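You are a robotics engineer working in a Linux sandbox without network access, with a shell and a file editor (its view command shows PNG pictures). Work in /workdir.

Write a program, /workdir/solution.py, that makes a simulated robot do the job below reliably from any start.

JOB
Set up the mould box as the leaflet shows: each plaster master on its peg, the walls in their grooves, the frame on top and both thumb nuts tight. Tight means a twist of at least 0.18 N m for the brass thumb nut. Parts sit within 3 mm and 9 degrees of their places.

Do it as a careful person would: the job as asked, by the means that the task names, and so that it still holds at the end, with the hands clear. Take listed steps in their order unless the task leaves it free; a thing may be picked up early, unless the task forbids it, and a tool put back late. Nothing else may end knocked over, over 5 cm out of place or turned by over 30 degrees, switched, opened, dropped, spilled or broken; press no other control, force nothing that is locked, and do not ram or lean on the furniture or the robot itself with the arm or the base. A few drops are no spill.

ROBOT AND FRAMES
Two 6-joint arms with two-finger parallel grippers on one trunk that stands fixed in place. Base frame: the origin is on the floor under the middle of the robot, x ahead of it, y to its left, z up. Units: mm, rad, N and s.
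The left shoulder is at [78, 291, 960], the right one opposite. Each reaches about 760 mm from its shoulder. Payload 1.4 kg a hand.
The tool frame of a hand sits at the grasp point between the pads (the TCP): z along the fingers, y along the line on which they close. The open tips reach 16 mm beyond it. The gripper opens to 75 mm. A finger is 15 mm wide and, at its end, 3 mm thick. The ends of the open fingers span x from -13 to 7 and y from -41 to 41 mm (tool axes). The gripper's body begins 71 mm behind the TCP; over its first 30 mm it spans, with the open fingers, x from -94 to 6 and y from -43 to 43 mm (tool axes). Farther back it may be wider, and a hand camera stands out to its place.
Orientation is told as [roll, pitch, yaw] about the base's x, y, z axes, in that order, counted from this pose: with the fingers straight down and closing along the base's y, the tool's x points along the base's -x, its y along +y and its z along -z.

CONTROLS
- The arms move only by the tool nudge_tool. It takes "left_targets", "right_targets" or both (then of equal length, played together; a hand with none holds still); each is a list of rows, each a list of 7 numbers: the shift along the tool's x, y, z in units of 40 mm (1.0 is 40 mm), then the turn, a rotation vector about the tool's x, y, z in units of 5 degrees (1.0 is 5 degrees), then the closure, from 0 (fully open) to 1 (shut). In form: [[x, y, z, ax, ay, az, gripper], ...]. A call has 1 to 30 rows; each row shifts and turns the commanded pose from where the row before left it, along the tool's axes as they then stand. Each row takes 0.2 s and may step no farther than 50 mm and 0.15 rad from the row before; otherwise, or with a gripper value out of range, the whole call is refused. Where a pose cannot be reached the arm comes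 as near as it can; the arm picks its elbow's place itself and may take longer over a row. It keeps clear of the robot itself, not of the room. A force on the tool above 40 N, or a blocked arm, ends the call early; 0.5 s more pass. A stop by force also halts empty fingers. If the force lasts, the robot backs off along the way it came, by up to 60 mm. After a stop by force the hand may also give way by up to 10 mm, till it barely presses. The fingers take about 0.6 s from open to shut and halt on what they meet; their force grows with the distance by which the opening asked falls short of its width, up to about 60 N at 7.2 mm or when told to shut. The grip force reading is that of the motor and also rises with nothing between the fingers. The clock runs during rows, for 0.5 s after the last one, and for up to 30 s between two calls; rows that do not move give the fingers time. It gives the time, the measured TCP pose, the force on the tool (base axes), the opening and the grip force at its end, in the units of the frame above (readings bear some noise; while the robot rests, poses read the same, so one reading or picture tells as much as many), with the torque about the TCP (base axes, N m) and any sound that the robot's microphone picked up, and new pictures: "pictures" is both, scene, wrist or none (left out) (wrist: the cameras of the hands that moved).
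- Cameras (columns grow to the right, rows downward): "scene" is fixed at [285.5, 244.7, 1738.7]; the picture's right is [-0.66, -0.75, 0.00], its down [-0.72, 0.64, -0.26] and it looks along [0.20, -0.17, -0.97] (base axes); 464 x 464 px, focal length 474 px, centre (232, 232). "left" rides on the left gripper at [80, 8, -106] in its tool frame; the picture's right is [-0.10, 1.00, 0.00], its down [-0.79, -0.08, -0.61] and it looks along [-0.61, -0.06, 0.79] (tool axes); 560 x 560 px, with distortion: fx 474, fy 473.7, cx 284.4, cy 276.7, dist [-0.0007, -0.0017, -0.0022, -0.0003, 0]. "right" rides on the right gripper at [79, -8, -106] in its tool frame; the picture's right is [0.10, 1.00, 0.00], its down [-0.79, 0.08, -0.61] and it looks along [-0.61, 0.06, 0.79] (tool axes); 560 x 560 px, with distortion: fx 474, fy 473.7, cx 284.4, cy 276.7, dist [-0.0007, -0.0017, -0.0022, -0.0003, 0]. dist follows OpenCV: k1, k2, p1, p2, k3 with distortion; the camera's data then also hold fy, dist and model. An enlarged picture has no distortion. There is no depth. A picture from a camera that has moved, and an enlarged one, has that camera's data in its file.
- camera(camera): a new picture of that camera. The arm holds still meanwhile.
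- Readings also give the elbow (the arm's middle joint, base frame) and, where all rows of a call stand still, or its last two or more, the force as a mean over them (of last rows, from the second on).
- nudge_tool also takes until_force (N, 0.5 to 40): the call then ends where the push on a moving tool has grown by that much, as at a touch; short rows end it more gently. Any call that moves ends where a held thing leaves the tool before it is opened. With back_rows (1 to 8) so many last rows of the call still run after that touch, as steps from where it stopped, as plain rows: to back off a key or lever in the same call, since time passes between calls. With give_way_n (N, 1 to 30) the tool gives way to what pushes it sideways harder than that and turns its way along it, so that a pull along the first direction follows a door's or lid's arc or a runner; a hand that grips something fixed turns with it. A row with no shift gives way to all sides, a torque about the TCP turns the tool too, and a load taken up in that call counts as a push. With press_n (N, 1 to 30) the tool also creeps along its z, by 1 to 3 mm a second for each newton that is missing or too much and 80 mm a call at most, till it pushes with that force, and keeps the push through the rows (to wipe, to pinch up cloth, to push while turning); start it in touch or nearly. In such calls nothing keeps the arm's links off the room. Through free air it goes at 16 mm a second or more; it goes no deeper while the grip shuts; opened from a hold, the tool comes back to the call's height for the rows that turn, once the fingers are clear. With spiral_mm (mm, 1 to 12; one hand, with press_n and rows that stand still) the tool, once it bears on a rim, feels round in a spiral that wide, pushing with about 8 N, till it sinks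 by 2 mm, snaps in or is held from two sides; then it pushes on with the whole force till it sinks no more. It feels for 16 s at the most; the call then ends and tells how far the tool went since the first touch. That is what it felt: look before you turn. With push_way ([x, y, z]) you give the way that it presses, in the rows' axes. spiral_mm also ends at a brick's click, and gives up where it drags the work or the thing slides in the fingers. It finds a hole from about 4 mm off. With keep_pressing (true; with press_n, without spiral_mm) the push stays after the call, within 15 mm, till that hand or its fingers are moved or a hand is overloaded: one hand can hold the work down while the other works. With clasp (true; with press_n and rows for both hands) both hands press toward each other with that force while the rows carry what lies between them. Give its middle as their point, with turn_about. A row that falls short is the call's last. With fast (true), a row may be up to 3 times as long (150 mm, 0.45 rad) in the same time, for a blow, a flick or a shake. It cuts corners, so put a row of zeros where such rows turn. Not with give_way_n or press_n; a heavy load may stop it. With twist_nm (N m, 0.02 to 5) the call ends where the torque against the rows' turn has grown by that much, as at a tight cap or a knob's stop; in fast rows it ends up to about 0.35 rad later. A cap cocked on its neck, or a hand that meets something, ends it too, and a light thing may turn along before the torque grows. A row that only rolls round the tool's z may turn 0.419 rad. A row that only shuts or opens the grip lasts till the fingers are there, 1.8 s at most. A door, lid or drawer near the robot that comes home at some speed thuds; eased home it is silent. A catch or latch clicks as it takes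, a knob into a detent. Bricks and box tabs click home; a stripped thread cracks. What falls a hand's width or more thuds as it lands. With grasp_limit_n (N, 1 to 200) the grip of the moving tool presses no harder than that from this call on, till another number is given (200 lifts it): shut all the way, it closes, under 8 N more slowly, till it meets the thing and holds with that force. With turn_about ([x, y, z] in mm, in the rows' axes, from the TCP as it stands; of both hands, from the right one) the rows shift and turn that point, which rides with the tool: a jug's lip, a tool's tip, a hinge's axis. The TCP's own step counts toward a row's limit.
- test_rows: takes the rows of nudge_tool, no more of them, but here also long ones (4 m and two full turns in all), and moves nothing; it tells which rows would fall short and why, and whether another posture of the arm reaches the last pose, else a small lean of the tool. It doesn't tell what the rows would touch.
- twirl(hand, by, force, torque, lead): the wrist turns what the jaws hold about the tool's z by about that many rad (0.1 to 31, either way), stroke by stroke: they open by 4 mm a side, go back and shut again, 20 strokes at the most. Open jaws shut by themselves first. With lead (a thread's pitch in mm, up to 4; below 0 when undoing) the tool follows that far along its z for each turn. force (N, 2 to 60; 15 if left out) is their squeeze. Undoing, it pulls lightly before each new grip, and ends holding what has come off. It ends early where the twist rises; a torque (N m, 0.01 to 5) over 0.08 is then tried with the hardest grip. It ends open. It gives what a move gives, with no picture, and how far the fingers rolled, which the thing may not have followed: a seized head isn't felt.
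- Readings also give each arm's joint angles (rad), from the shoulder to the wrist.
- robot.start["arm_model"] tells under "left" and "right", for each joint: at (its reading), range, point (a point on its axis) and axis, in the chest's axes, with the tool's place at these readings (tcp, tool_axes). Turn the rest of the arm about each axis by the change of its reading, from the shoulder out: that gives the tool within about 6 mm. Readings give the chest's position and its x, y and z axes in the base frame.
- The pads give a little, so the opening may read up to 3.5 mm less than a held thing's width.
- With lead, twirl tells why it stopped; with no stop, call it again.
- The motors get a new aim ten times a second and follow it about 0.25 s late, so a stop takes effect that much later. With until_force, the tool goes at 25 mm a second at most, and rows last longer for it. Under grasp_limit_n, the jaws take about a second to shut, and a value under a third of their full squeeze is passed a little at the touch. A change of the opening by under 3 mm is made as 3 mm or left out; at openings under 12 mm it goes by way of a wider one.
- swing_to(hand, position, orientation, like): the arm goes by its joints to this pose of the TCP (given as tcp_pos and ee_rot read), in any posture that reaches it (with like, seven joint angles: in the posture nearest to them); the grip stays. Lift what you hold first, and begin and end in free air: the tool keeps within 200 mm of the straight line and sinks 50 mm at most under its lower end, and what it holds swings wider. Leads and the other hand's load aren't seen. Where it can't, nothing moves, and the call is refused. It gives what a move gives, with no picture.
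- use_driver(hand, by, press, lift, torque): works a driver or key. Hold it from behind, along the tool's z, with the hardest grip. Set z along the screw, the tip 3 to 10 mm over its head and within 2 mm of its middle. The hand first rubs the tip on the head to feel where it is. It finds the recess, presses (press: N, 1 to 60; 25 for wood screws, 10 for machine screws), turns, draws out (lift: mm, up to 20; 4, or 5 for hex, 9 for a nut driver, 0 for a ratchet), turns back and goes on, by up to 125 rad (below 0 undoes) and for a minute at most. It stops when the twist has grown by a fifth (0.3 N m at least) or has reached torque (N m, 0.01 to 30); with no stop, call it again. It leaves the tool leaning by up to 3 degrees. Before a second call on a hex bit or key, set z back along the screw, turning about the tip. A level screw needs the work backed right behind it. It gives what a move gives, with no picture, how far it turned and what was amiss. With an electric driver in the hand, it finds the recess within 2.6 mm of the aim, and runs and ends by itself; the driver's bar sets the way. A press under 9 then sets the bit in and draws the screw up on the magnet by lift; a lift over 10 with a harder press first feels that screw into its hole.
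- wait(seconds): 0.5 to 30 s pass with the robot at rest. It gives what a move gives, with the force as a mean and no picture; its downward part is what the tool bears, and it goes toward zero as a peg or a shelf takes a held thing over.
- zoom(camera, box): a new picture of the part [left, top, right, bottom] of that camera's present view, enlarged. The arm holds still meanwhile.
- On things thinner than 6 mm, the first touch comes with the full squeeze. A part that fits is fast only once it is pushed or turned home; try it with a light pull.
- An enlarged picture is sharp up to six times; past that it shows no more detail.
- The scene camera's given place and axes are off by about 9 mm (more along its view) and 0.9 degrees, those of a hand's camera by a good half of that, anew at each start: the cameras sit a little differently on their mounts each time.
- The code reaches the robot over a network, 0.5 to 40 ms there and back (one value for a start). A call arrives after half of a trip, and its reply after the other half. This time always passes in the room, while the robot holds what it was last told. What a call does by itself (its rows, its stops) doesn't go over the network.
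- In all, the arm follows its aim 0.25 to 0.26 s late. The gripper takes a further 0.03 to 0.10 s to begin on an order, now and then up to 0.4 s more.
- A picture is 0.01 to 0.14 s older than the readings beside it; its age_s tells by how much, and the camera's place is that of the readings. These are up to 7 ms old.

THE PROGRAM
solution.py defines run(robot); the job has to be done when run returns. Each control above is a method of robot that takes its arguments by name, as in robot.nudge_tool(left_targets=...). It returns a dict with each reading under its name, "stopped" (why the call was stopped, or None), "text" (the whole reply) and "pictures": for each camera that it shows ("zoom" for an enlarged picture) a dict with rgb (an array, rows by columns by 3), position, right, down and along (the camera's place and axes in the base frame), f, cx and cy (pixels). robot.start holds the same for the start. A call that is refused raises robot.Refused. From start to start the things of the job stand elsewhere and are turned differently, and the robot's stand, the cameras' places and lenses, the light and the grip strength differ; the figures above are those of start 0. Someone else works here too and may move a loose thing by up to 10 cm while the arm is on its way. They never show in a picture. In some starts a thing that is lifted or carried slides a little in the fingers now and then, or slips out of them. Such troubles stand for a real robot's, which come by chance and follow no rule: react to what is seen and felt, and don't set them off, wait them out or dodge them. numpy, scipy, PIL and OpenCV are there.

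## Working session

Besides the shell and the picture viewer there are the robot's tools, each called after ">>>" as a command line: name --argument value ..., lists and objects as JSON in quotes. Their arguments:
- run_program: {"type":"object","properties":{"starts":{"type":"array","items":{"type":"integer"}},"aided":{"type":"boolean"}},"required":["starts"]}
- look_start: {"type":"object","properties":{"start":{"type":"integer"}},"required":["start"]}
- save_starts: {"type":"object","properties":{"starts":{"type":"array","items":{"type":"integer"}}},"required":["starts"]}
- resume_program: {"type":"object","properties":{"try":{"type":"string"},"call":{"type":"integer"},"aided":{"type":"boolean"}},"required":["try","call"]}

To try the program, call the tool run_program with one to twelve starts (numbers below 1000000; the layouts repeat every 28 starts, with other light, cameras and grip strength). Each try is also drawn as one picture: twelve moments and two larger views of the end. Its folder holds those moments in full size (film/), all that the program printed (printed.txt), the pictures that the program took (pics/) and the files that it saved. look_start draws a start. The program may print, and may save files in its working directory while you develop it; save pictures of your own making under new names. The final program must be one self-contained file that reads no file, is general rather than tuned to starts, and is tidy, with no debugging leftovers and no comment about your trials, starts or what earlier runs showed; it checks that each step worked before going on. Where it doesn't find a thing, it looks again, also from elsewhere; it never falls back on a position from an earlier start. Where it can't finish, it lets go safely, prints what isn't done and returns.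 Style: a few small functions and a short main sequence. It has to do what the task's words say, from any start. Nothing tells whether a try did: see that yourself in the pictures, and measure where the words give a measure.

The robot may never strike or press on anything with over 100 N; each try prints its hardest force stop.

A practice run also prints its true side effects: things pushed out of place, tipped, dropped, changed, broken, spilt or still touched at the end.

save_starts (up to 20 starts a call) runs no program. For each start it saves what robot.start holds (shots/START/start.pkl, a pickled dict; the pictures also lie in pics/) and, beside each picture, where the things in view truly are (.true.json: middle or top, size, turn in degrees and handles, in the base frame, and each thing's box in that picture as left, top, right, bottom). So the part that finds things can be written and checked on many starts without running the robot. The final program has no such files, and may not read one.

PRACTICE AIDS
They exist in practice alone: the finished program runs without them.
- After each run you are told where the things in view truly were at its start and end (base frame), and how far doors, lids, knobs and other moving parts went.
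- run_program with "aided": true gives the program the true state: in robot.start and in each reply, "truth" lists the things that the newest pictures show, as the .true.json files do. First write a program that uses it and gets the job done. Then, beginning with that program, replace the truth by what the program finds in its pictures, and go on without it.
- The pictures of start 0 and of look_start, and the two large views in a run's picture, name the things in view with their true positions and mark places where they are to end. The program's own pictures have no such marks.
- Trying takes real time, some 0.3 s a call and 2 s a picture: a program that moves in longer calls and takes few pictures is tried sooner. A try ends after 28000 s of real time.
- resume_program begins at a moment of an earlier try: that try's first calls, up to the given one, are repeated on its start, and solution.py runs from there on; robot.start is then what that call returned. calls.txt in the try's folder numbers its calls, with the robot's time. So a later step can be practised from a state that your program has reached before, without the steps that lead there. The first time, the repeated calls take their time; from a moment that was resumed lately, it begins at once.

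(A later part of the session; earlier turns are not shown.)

```bash
cd /workdir; ls runs/017_start24/film; sed -n 53,59p runs/017_start24/calls.txt; python3 -c "
import cv2;i=cv2.imread('runs/017_start24/film.png');print(i.shape)"
```

```text
00_0s.png
01_12s.png
02_25s.png
03_40s.png
04_56s.png
05_77s.png
06_84s.png
07_99s.png
08_110s.png
09_123s.png
10_138s.png
11_151s.png
53 89.8 s camera
54 91.5 s nudge_tool
55 91.5 s camera
56 98.9 s nudge_tool
57 100.3 s nudge_tool
58 100.3 s camera
59 102.1 s nudge_tool
(1000, 1280, 3)
```

View /workdir/runs/017_start24/film.png

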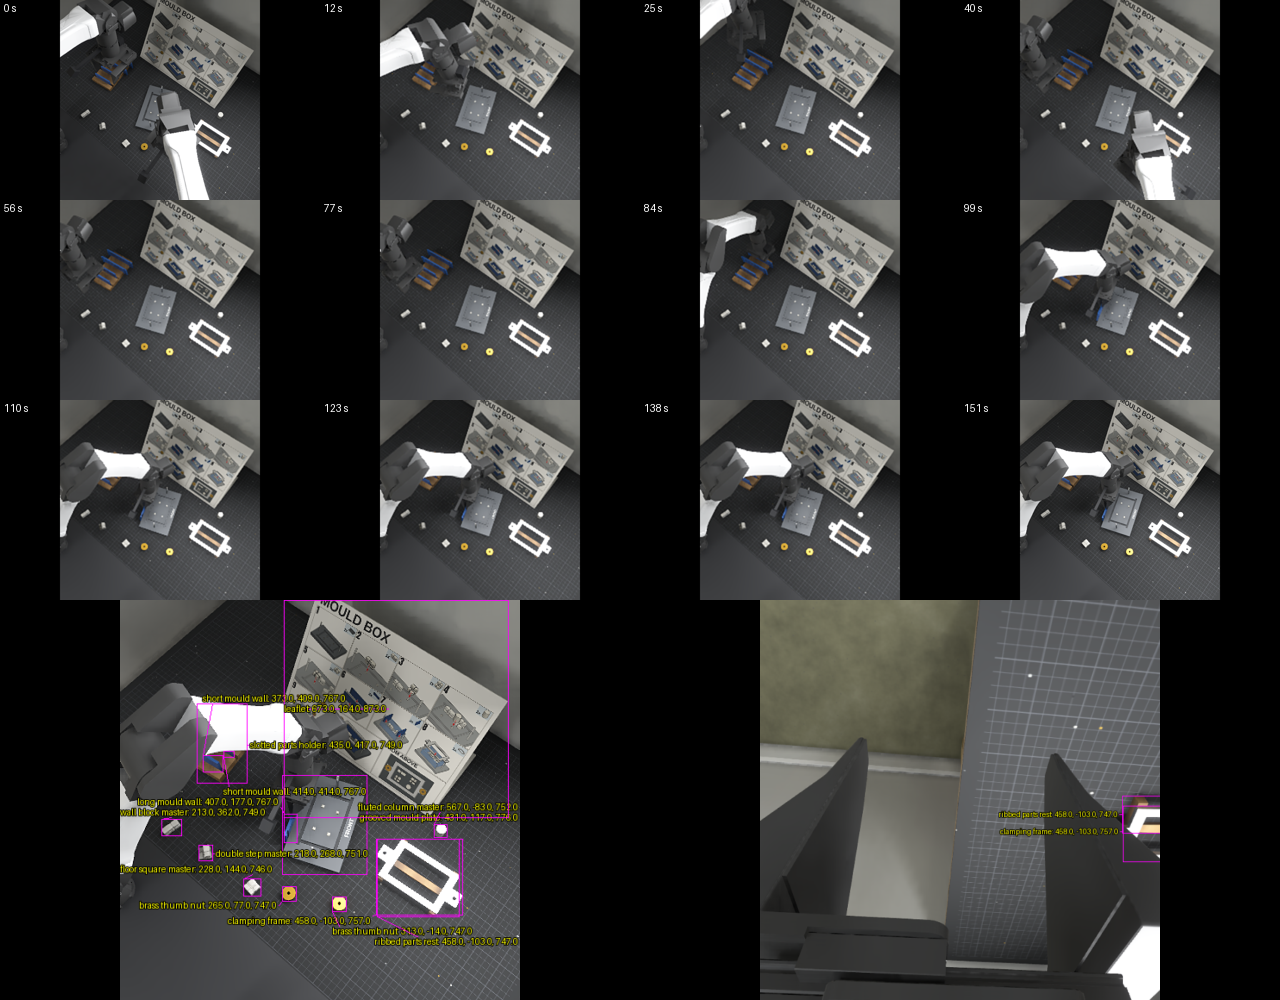

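```bash
cd /workdir && ls && wc -l src/* && cat src/a_base.py src/b_view.py src/c_shape.py
```

```text
data
dev
pics
runs
shots
solution.py
src
start0
v
   87 src/a_base.py
  182 src/b_view.py
  226 src/c_shape.py
  240 src/d_hand.py
   61 src/dbg.py
  126 src/e_find.py
  136 src/f_bench.py
   69 src/g_plan.py
   95 src/h_skills.py
 1222 total
"""Sets up the mould box: masters on their pegs, walls, frame and thumb nuts.

All places are in the frame of the cutting mat, whose grid tells each wrist picture's true pose.
"""
import collections
import copy
import functools
import itertools

import cv2
import numpy as np
from scipy import fft
from scipy.optimize import linear_sum_assignment
from scipy.spatial import ConvexHull, cKDTree
from scipy.spatial.transform import Rotation

TABLE = 740.0
MAT = 740.3
PITCH = 12.7
UP = np.array([0.0, 0.0, 1.0])
DOWN = np.diag([-1.0, 1.0, -1.0])


class Trouble(Exception):
    """A step could not be done."""


# ---------------------------------------------------------------- poses

def rot(vector):
    return cv2.Rodrigues(np.array(vector, float))[0]


def rotvec(R):
    return Rotation.from_matrix(R).as_rotvec()


def pose(p=(0, 0, 0), R=np.eye(3)):
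    T = np.eye(4)
    T[:3, :3], T[:3, 3] = R, p
    return T


def flat(x, y, yaw=0.0, z=TABLE):
    """The pose of a thing that stands level."""
    return pose((x, y, z), rot(UP * yaw))


def downward(p, yaw, lean=0.0):
    """A tool pose; a lean above zero points the fingers away from the camera's side."""
    return pose(p, rot(UP * yaw) @ rot([0, -lean, 0]) @ DOWN)


def inv(T):
    return pose(-T[:3, :3].T @ T[:3, 3], T[:3, :3].T)


def at(T, points):
    return np.asarray(points, float) @ T[:3, :3].T + T[:3, 3]


def raised(T, dz):
    return pose(T[:3, 3] + UP * dz, T[:3, :3])


def nudged(T, step):
    """T shifted and turned along its own axes."""
    return T @ pose(step[:3], rot(step[3:]))


def gap(A, B):
    """The shift and the turn from A to B, in the mat's axes."""
    return np.r_[B[:3, 3] - A[:3, 3], rotvec(B[:3, :3] @ A[:3, :3].T)]


def yaw_of(T):
    return np.arctan2(-T[0, 1], T[1, 1])


def wrap(x, period=2 * np.pi):
    return x - np.round(x / period) * period


def norm(v):
    return np.linalg.norm(v, axis=-1)


# ---------------------------------------------------------------- pictures

class View:
    """A picture, its lens and its camera's pose T."""

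    def __init__(self, picture):
        self.rgb = picture["rgb"]
        self.f = picture["f"]
        self.K = np.array([[self.f, 0, picture["cx"] - 0.5],
                           [0, picture.get("fy", self.f), picture["cy"] - 0.5], [0, 0, 1]])
        self.dist = np.array(picture.get("dist", np.zeros(5)), float)
        axes = np.array([picture["right"], picture["down"], picture["along"]]).T
        self.T = pose(picture["position"], Rotation.from_matrix(axes).as_matrix())
        blurred = cv2.GaussianBlur(self.rgb.astype("f4"), (0, 0), 0.7)
        self.smooth = cv2.morphologyEx(blurred, cv2.MORPH_OPEN, cv2.getStructuringElement(cv2.MORPH_ELLIPSE, (5, 5)))
        self.hand, self.lines = [], np.zeros((0, 3))

    def hide_hand(self, mount, width):
        """Notes what the fingers and their rail hide."""
        solids = [at(inv(mount), s) for s in [CORNERS * [70, 120, 20] + [-42, 0, -87], *finger_solids(width, 1)]]
        self.hand = [hull_planes(solid) for solid in solids]
        self.clear = np.pad(np.ones((548, 548), "f4"), 6)
        for solid in solids:
            cv2.fillConvexPoly(self.clear, cv2.convexHull(self.pixels(solid).astype("i4")), 0)
        self.clear = cv2.erode(self.clear, np.ones((9, 9)))

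    def shows(self, points, solids=()):
        local = at(inv(self.T), points)
        shown = (abs(self.pixels(local) - 279.5) < 273).all(1) & (local[:, 2] > 20)
        shown[shown] = ~hidden(np.zeros(3), local[shown], self.hand) & ~hidden(self.T[:3, 3], points[shown], solids)
        return shown

    def rays(self, pixels):
        p = cv2.undistortPoints(np.asarray(pixels, float).reshape(-1, 1, 2), self.K, self.dist)
        return np.c_[p.reshape(-1, 2), np.ones(len(p))]

    def pixels(self, points):
        """Where points, given in the camera's axes, show."""
        depth = np.maximum(points[..., 2], 5.0)
        x, y = points[..., 0] / depth, points[..., 1] / depth
        k1, k2, p1, p2, _ = self.dist
        r = np.minimum(x * x + y * y, 2)
        k = 1 + k1 * r + k2 * r * r
        bent = np.stack([x * k + 2 * p1 * x * y + p2 * (r + 2 * x * x),
                         y * k + p1 * (r + 2 * y * y) + 2 * p2 * x * y], -1)
        return bent * np.diag(self.K)[:2] + self.K[:2, 2]

    def project(self, points):
        return self.pixels(at(inv(self.T), points))

    def ground(self, pixels, z=TABLE):
        d = self.rays(pixels) @ self.T[:3, :3].T
        return self.T[:3, 3] + d * ((z - self.T[2, 3]) / np.minimum(d[:, 2:], -1e-3))

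    def sample(self, image, pixels):
        p = np.asarray(pixels, np.float32)
        grid = p.reshape(len(p), -1, 2)
        found = cv2.remap(image, grid, None, cv2.INTER_LINEAR, borderMode=cv2.BORDER_REPLICATE)
        return found.reshape(p.shape[:-1] + image.shape[2:])


def line_bits(rgb):
    """Short straight pieces of the mat's lines: middle, direction, strength and length."""
    g = cv2.GaussianBlur(np.log(rgb.astype("f4").mean(2) + 12), (0, 0), 1.3)
    gy, gx = np.gradient(g)
    gxy, gxx = np.gradient(gx)
    gyy = np.gradient(gy, axis=0)
    half = np.hypot((gxx - gyy) / 2, gxy)
    across, along = (gxx + gyy) / 2 - half, (gxx + gyy) / 2 + half
    angle = 0.5 * np.arctan2(-2 * gxy, gyy - gxx)
    nx, ny = np.cos(angle), np.sin(angle)
    t = -(gx * nx + gy * ny) / np.minimum(across, -1e-6)
    colour = cv2.GaussianBlur(rgb.astype("f4"), (0, 0), 2)
    ridge = (across < -0.004) & (abs(along) < -0.25 * across) & (np.maximum(abs(t * nx), abs(t * ny)) < 0.55)
    ridge &= np.ptp(colour, axis=2) < 0.35 * colour.max(2) + 4
    ridge[:4] = ridge[-4:] = ridge[:, :4] = ridge[:, -4:] = False
    label = cv2.connectedComponents(ridge.astype("u1"))[1]
    v, u = np.nonzero(label)
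    bit = np.unique(label[v, u] * 1000 + u // 24 * 30 + v // 24, return_inverse=True)[1]
    count = np.bincount(bit)

    def mean(values):
        return np.bincount(bit, values) / count

    x, y = u + (t * nx)[v, u], v + (t * ny)[v, u]
    dx, dy = x - mean(x)[bit], y - mean(y)[bit]
    xx, yy, xy = mean(dx * dx), mean(dy * dy), mean(dx * dy)
    slope = 0.5 * np.arctan2(2 * xy, xx - yy)
    keep = (count >= 4) & ((xx + yy) / 2 - np.hypot((xx - yy) / 2, xy) < 0.15)
    return (np.c_[mean(x), mean(y)][keep], np.c_[np.cos(slope), np.sin(slope)][keep],
            mean(-across[v, u])[keep], count[keep])


class Grid:
    """The mat's lines as one picture shows them, and the camera pose R, C that lays them on the grid."""

    def __init__(self, view):
        self.f, self.R, self.C = view.f, view.T[:3, :3].copy(), view.T[:3, 3].copy()
        pixels, tangent, strength, count = line_bits(view.rgb)
        rays = view.rays(pixels)
        normal = np.cross(rays, view.rays(pixels + tangent) - rays) @ self.R.T
        d = rays @ self.R.T
        coarse = (self.C[2] - MAT) * norm(d) / np.maximum(d[:, 2] ** 2, 1e-6) / self.f
        weight = np.minimum(strength / 0.02, 1) * np.minimum(count / 12, 1) * (d[:, 2] < -0.15) * (coarse < 2)
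        angle = np.arctan2(normal[:, 1], normal[:, 0])
        turn = np.angle((weight * np.exp(4j * angle)).sum()) / 4
        self.R = rot(-UP * turn) @ self.R
        keep = (weight > 0) & (np.cos(4 * (angle - turn)) > 0.6)
        self.family = (np.cos(2 * (angle - turn)) < 0).astype(int)[keep]
        self.rays, self.weight, self.strength = rays[keep], weight[keep], strength[keep]

    def places(self):
        """Each bit's coordinate across its line, its derivatives by the pose, and its scatter."""
        d, height = self.rays @ self.R.T, self.C[2] - MAT
        slope = d[np.arange(len(d)), self.family] / -d[:, 2]
        by_shift = np.eye(3)[self.family]
        by_shift[:, 2] = slope
        by_ray = by_shift * (height / -d[:, 2:])
        scatter = np.hypot(norm((by_ray @ self.R)[:, :2]) / self.f / 2, 0.3)
        return self.C[self.family] + height * slope, np.c_[by_shift, np.cross(d, by_ray)], scatter

    def improve(self, miss, J, weight, scale, damping):
        w = weight / (1 + (miss / scale) ** 2) ** 2
        H = (J.T * w) @ J
        step = -np.linalg.solve(H + np.diag([1e-2] * 3 + [damping] * 3), (J.T * w) @ miss)
        self.C, self.R = self.C + step[:3], rot(step[3:]) @ self.R
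        return H

    def fit_spacing(self):
        """Tilt and height from the spacing of ever more distant pairs of bits."""
        d = self.rays @ self.R.T
        tree = cKDTree(np.c_[d[:, :2] * (self.C[2] - MAT) / -d[:, 2:], self.family * 1e4])
        for radius in (20, 40, 80, 160):
            pairs = tree.query_pairs(radius, output_type="ndarray")
            a, b = np.random.default_rng(0).permutation(pairs)[:4000].T
            for scale in (5, 3, 2, 1.5):
                x, J, scatter = self.places()
                s = np.hypot(scatter[a], scatter[b])
                self.improve(wrap(x[a] - x[b], PITCH) / s, (J[a] - J[b]) / s[:, None],
                             self.weight[a] * self.weight[b], scale, 1e3)

    def fit_lines(self):
        """The whole pose; returns its information matrix and which bits lie on lines."""
        x, J, scatter = self.places()
        phase = self.weight / scatter ** 2 * np.exp(2j * np.pi * x / PITCH)
        for k in (0, 1):
            self.C[k] -= np.angle(phase[self.family == k].sum()) / (2 * np.pi) * PITCH
        for scale in (4, 3, 2.5, 2, 2):
            x, J, scatter = self.places()
            miss = wrap(x, PITCH) / scatter
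            H = self.improve(miss, J / scatter[:, None], self.weight, scale, 1e-2)
        return H, abs(miss) < 2

    def count_lines(self, good, guess):
        """Every fourth line is bold: that and the guessed place tell which line is which."""
        line = np.round(self.places()[0] / PITCH) % 4
        for k in (0, 1):
            sets = [self.strength[good & (self.family == k) & (line == j)] for j in range(4)]
            bold = np.array([np.minimum(s, 0.08).mean() if len(s) > 3 else np.nan for s in sets])
            clear = not np.isnan(bold).any() and bold.max() > 1.2 * np.sort(bold)[-2]
            if clear:
                self.C[k] -= np.argmax(bold) * PITCH
            self.C[k] = guess[k] + wrap(self.C[k] - guess[k], PITCH * (4 if clear else 1))


def mat_pose(view):
    """The camera's true pose near view.T and its information matrix, or None if too little grid shows."""
    grid = Grid(view)
    if np.bincount(grid.family, minlength=2).min() < 12:
        return None
    grid.fit_spacing()
    H, good = grid.fit_lines()
    grid.count_lines(good, view.T[:3, 3])
    view.grid = (int(good.sum()), round(float(grid.weight[good].sum() / grid.weight.sum()), 2))  #dbg
    if good.sum() < 40 or grid.weight[good].sum() < 0.5 * grid.weight.sum():
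        return None
    d = grid.rays @ grid.R.T
    places = grid.C[:2] + d[:, :2] * (grid.C[2] - MAT) / -d[:, 2:]
    view.lines = np.c_[places, grid.family][good & (grid.weight > 0.15)]
    return pose(grid.C, grid.R), H


# ---------------------------------------------------------------- shapes

GREY = np.array([[1, 1, 1]]) / 3
PLASTER = np.array([[1, 1, 1], [6, 0, -6], [-0.4, -0.4, -0.4]]) / 3
BLUE = np.array([[0, 0, 1], [-1, 0, 1]])
BRASS = np.array([[0.5, 0.5, 0], [0.7, 0.5, -1.2]])
WOOD = np.array([[1, 0, -1]])
METAL = np.array([[1, 1, 1], [-0.5, -0.5, -0.5]]) / 3
CORNERS = np.array(list(itertools.product((-1, 1), repeat=3)))


def oblong(a, b):
    return [(-a, -b), (a, -b), (a, b), (-a, b)]


def ring(radius, count, x=0.0):
    turn = (np.arange(count) + 0.5) * 2 * np.pi / count
    return np.c_[x + radius * np.cos(turn), radius * np.sin(turn)]


def mirrored(half):
    """An outline from its half at x > 0."""
    return [*half, *[(-x, y) for x, y in half[::-1]]]


def block(a, b, low, high, x=0.0, y=0.0):
    """A box as its middle and its half sizes."""
    return np.array([[x, y, (low + high) / 2], [a, b, (high - low) / 2]])


def segment(a, b, out, first, second):
    """Points along an edge, each with its direction, its outward side and its two faces' normals."""
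    a, b = np.array(a, float), np.array(b, float)
    length = norm(b - a)
    count = int(np.clip(length / 1.5, 1, 12 + length / 5))
    share = 0.5 + (np.arange(count) - (count - 1) / 2) / count * max(1 - 1.5 / length, 0)
    return [np.array([a + s * (b - a), (b - a) / length, out, first, second]) for s in share]


def prism(outline, high, low=None):
    """The edges of an upright prism with an anticlockwise outline; without low, of its top alone."""
    corner = np.c_[outline, np.zeros(len(outline))]
    after = np.roll(corner, -1, 0)
    side = np.cross(after - corner, UP) / norm(after - corner)[:, None]
    edges = []
    for a, b, n, before in zip(corner, after, side, np.roll(side, 1, 0)):
        edges += segment(a + UP * high, b + UP * high, n, UP, n)
        if low is not None:
            edges += segment(a + UP * low, b + UP * low, -UP, -UP, n)
            edges += segment(a + UP * low, a + UP * high, n + before, before, n)
    return edges


def skin(box, step=5.0):
    """Points on the top and the sides of a box."""
    axes = [np.linspace(-1, 1, int(2 * half / step) + 2) for half in box[1]]
    points = np.stack(np.meshgrid(*axes), -1).reshape(-1, 3)
    return box[0] + box[1] * points[(abs(points[:, :2]).max(1) == 1) | (points[:, 2] == 1)]


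class Shape:
    """Edges that show in pictures, the colours that tell them, and boxes that stand for the bulk."""

    def __init__(self, edges, boxes, colours, period, rough=0.0, rim_only=False):
        self.edges, self.boxes, self.colours = np.array(edges), np.array(boxes), colours
        self.period, self.rough, self.rim_only = period, rough, rim_only
        corners = (self.boxes[:, None, 0] + self.boxes[:, None, 1] * CORNERS).reshape(-1, 3)
        self.size, self.skin = corners.max(0), np.concatenate([skin(box) for box in self.boxes])


def plaster(outlines, boxes, period):
    """The masters' edges are rounded, so their outline lies a little inside their boxes."""
    return Shape(sum((prism(o, high - 0.5, low + 0.5) for o, low, high in outlines), []),
                 boxes, PLASTER, period, rough=0.4, rim_only=True)


PLATE_TOP, GROOVE_FLOOR, WALL_HEIGHT, STUD_X, STUD_TOP, PEG_TOP = 14.0, 8.0, 44.0, 81.0, 72.0, 20.0
REST_TOP, SLOT_FLOOR = 14.0, 5.0
GROOVE = mirrored([(68.5, -42.5), (68.5, -35.5), (62.5, -35.5), (62.5, 35.5), (68.5, 35.5), (68.5, 42.5)])
PLATE = Shape(prism(oblong(98, 62), 14) + prism(GROOVE[::-1], 14) + prism(oblong(55.5, 35.5), 14),
              [block(98, 62, 0, 14), block(3, 3, 14, 72, -81), block(3, 3, 14, 72, 81)], GREY, 2 * np.pi)
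LONG_WALL = Shape(prism(mirrored([(55.5, -3), (55.5, -0.5), (62.5, -0.5), (62.5, -3), (68, -3), (68, 3)]), 44),
                  [block(68, 3, 0, 44)], BLUE, 2 * np.pi)
SHORT_WALL = Shape(prism(oblong(38, 3), 44), [block(38, 3, 0, 44)], BLUE, np.pi)
FRAME = Shape(prism(mirrored([(68, -46), (68, -15), (92, -15), (92, 15), (68, 15), (68, 46)]), 6)
              + prism(oblong(53, 33)[::-1], 6) + prism(ring(3.75, 8, 81)[::-1], 6) + prism(ring(3.75, 8, -81)[::-1], 6),
              [block(68, 6.5, 0, 6, 0, 39.5 * s) for s in (1, -1)] + [block(7.5, 46, 0, 6, 60.5 * s) for s in (1, -1)]
              + [block(12, 15, 0, 6, 80 * s) for s in (1, -1)], METAL, np.pi)
NUT = Shape(prism(ring(13.5, 12), 15) + prism(ring(3.3, 8)[::-1], 15), [block(12, 12, 0, 15)], BRASS, np.pi / 6)
HOLDER = Shape(prism(oblong(50, 85), 19), [block(50, 85, 0, 19)], WOOD, np.pi)
REST = Shape(prism(oblong(66, 6), 5), [block(6, 50, 0, 14, 60 * s) for s in (1, -1)] + [block(66, 6, 0, 5)], WOOD, np.pi)
WALL_BLOCK = plaster([(oblong(18.6, 6.1), 0, 19)], [block(19, 6.5, 0, 19)], np.pi)
DOUBLE_STEP = plaster([(oblong(12.1, 12.1), 0, 12), (np.add(oblong(12.1, 5.85), (0, 6.25)), 11, 22)],
                      [block(12.5, 12.5, 0, 12), block(12.5, 6.25, 12, 22, 0, 6.25)], 2 * np.pi)
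COLUMN = Shape(prism(ring(10.8, 24), 24, 0), [block(9, 9, 0, 24)], PLASTER, np.pi / 6, rough=0.2, rim_only=True)
FLOOR = plaster([(oblong(12.1, 12.1), 0, 12)], [block(12.5, 12.5, 0, 12)], np.pi / 2)
SMALL = [("wall block", WALL_BLOCK), ("double step", DOUBLE_STEP), ("column", COLUMN), ("floor square", FLOOR),
         ("thumb nut", NUT), ("thumb nut", NUT)]

FINGER_Z = np.array([16, 15, 10, 0, -10, -20, -30, -40, -57, -71])
FINGER_BACK = np.array([-5, -6, -10.9, -19.2, -25.4, -31.8, -36.7, -48, -75, -94])
FINGER_THICK = np.array([2.6, 2.8, 3.6, 5.45, 7.1, 11.1, 15.4, 19.5, 27, 30])


def finger_outline(width):
    """The edges of the fingers as the hand's camera sees them."""
    edges = []
    for s in (1, -1):
        inner = np.c_[FINGER_BACK, np.zeros(10), FINGER_Z][5::-1]
        outer = np.c_[np.full(10, 6), FINGER_THICK, FINGER_Z][:8]
        line = (np.r_[inner, [[6, 0, 16]], outer] + [0, width / 2, 0]) * [1, s, 1]
        outs = [(0, -s, 0)] * 6 + [(1, 0, 1)] + [(0, s, 0)] * 7
        for a, b, out in zip(line, line[1:], outs):
            edges += segment(a, b, out, -UP, -UP)
    return Shape(edges, [block(0, 0, 0, 0)], -GREY, 0)


def finger_solids(width, margin=0.0):
    """The corners of convex pieces that make up the fingers, in tool axes."""
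    levels = np.c_[FINGER_Z + margin, FINGER_BACK - margin, FINGER_THICK + margin]
    return [np.array([(x, s * (width / 2 + y), z) for z, back, thick in levels[part]
                      for x in (6 + margin, back) for y in (-0.6 * margin, thick)])
            for s in (1, -1) for part in (slice(0, 5), slice(4, 10))]


def hull_planes(corners):
    return np.unique(ConvexHull(corners).equations.round(4), axis=0)


def box_planes(T, box):
    normals = np.r_[T[:3, :3].T, -T[:3, :3].T]
    return np.c_[normals, -normals @ at(T, box[0]) - np.tile(box[1], 2)]


def hidden(eye, points, solids, beyond=1.0):
    """Which points lie behind a solid, given by its planes."""
    found = np.zeros(len(points), bool)
    for planes in solids:
        rate, room = (points - eye) @ planes[:, :3].T, -(planes[:, :3] @ eye + planes[:, 3])
        t = room / np.where(abs(rate) < 1e-9, 1e-9, rate)
        found |= np.where(rate < 0, t, 0).max(1) < np.where(rate >= 0, t, beyond).min(1).clip(None, beyond)
    return found


# ---------------------------------------------------------------- laying shapes on pictures

def visible_edges(shape, T, view, solids):
    """Which edge points of a shape show in a view."""
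    eye, P = at(inv(T), view.T[:3, 3]), shape.edges[:, 0]
    facing = np.einsum("nfk,nk->nf", shape.edges[:, 3:], eye - P) > 0
    shown = facing.any(1)
    if shape.rim_only:
        own = [box_planes(np.eye(4), box - [[0], [1.7]]) for box in shape.boxes]
        shown &= ~facing.all(1) & ~hidden(eye, P, own, 9)
    return shown & view.shows(at(T, P), solids)


def edge_misses(shape, T, view, shown, reach):
    """For edge points: their places, how their pixels move, the way (px) to the likeliest edge, its contrast."""
    P, along, out = at(T, shape.edges[shown, 0]), *(shape.edges[shown, k] @ T[:3, :3].T for k in (1, 2))
    u = view.project(P)
    tangent = view.project(P + along) - u
    tangent /= norm(tangent)[:, None] + 1e-9
    normal = tangent[:, ::-1] * [1, -1]
    moves = np.stack([((view.project(P + e * 0.1) - u) * normal).sum(1) * 10 for e in np.eye(3)], 1)
    sign = np.where((moves * out).sum(1) < 0, -1, 1)[:, None]
    normal, moves = normal * sign, moves * sign
    span = max(reach * np.median(norm(moves)), 2.0)
    step = max(0.5, span / 16)
    offsets = np.arange(-int(span / step) - 5, int(span / step) + 6) * step
    line = u[:, None] + offsets[:, None] * normal[:, None]
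    profile = sum(view.sample(view.smooth, line + k * tangent[:, None]) for k in (-1.5, 0, 1.5)) / 3
    level = profile.mean(2)
    tones = profile @ shape.colours.T
    drop = (tones[:, :-4] + tones[:, 1:-3] - tones[:, 3:-1] - tones[:, 4:]).max(2) / 2
    offsets, floor = offsets[3:-3], np.minimum(level[:, 1:-5], level[:, 5:-1])
    before, middle, after = drop[:, :-2], drop[:, 1:-1], drop[:, 2:]
    contrast = np.maximum(middle, 0) / (np.maximum(middle, 0) + 0.15 * floor + 5)
    merit = contrast ** 2 * (middle >= before) * (middle >= after) * np.exp(-0.7 * (offsets / span) ** 2)
    best = np.arange(len(P)), merit.argmax(1)
    bend = np.minimum(before + after - 2 * middle, -1e-6)[best]
    miss = offsets[best[1]] + step * np.clip((before - after)[best] / (2 * bend), -1, 1)
    return P, moves, miss, contrast[best] * (merit[best] > 0)


def fit(shape, T, views, spread, reach=4.0, solids=(), about=None):
    """The pose near T that lays a shape on the views' edges, and which share of its edges is found there.

    The spread tells how far it may shift along and turn about the axes of the pose about.
    """
    about = T if about is None else about
    spread, held, change = np.array(spread, float), inv(about) @ T, np.zeros(6)
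    reaches = [r for r in reach * 0.6 ** np.arange(8) if r > 1.2] + [1.2, 1.0]
    for k, r in enumerate(reaches):
        if k in (0, len(reaches) - 2):
            sights = [(v, visible_edges(shape, T, v, solids)) for v in views]
            sights = [(v, shown) for v, shown in sights if shown.sum() > 3]
        if sum(shown.sum() for _, shown in sights) < 12:
            return T, 0.0
        P, moves, miss, contrast = map(np.concatenate, zip(*(edge_misses(shape, T, *s, r) for s in sights)))
        pivot = nudged(about, change)
        push = moves @ pivot[:3, :3]
        J = np.c_[push, np.cross(at(inv(pivot), P), push)] * spread
        noise = np.hypot(0.7, (0.1 + shape.rough) * norm(moves))
        step = np.zeros(6)
        for wide in (0.6, 0.35, 0.25):
            weight = contrast ** 2 / noise ** 2 / (1 + ((miss - J @ step) / np.maximum(noise, wide * r * norm(moves))) ** 2) ** 2
            weight = weight * 0.3
            step = np.linalg.solve((J.T * weight) @ J + np.eye(6), (J.T * weight) @ miss - change / np.maximum(spread, 1e-9))
        change = change + step * spread
        T = nudged(about, change) @ held
    agrees = np.exp(-0.5 * ((miss - J @ step) / (1.3 * noise)) ** 2)
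    return T, float((agrees * np.minimum(contrast / 0.6, 1)).sum() / max(len(P), 35))


def true_mount(views, mount):
    """The camera's true place on the hand, from the open fingers' outline in the mean of several views."""
    mean = copy.copy(views[0])
    mean.smooth = (np.mean([np.log(v.smooth + 10) for v in views], axis=0) - 3) * 110
    mean.T, mean.hand, shape = mount, [], finger_outline(JAW)
    shifts = [mount[:3, :3] @ (x, y, 0) for x in (-6, 0, 6) for y in (-6, 0, 6)]
    fits = [fit(shape, pose(s), [mean], [5, 5, 5, 0.006, 0.006, 0.006], 6, about=mount) for s in shifts]
    T, score = max(fits, key=lambda f: f[1])
    return inv(T) @ mount, score
```

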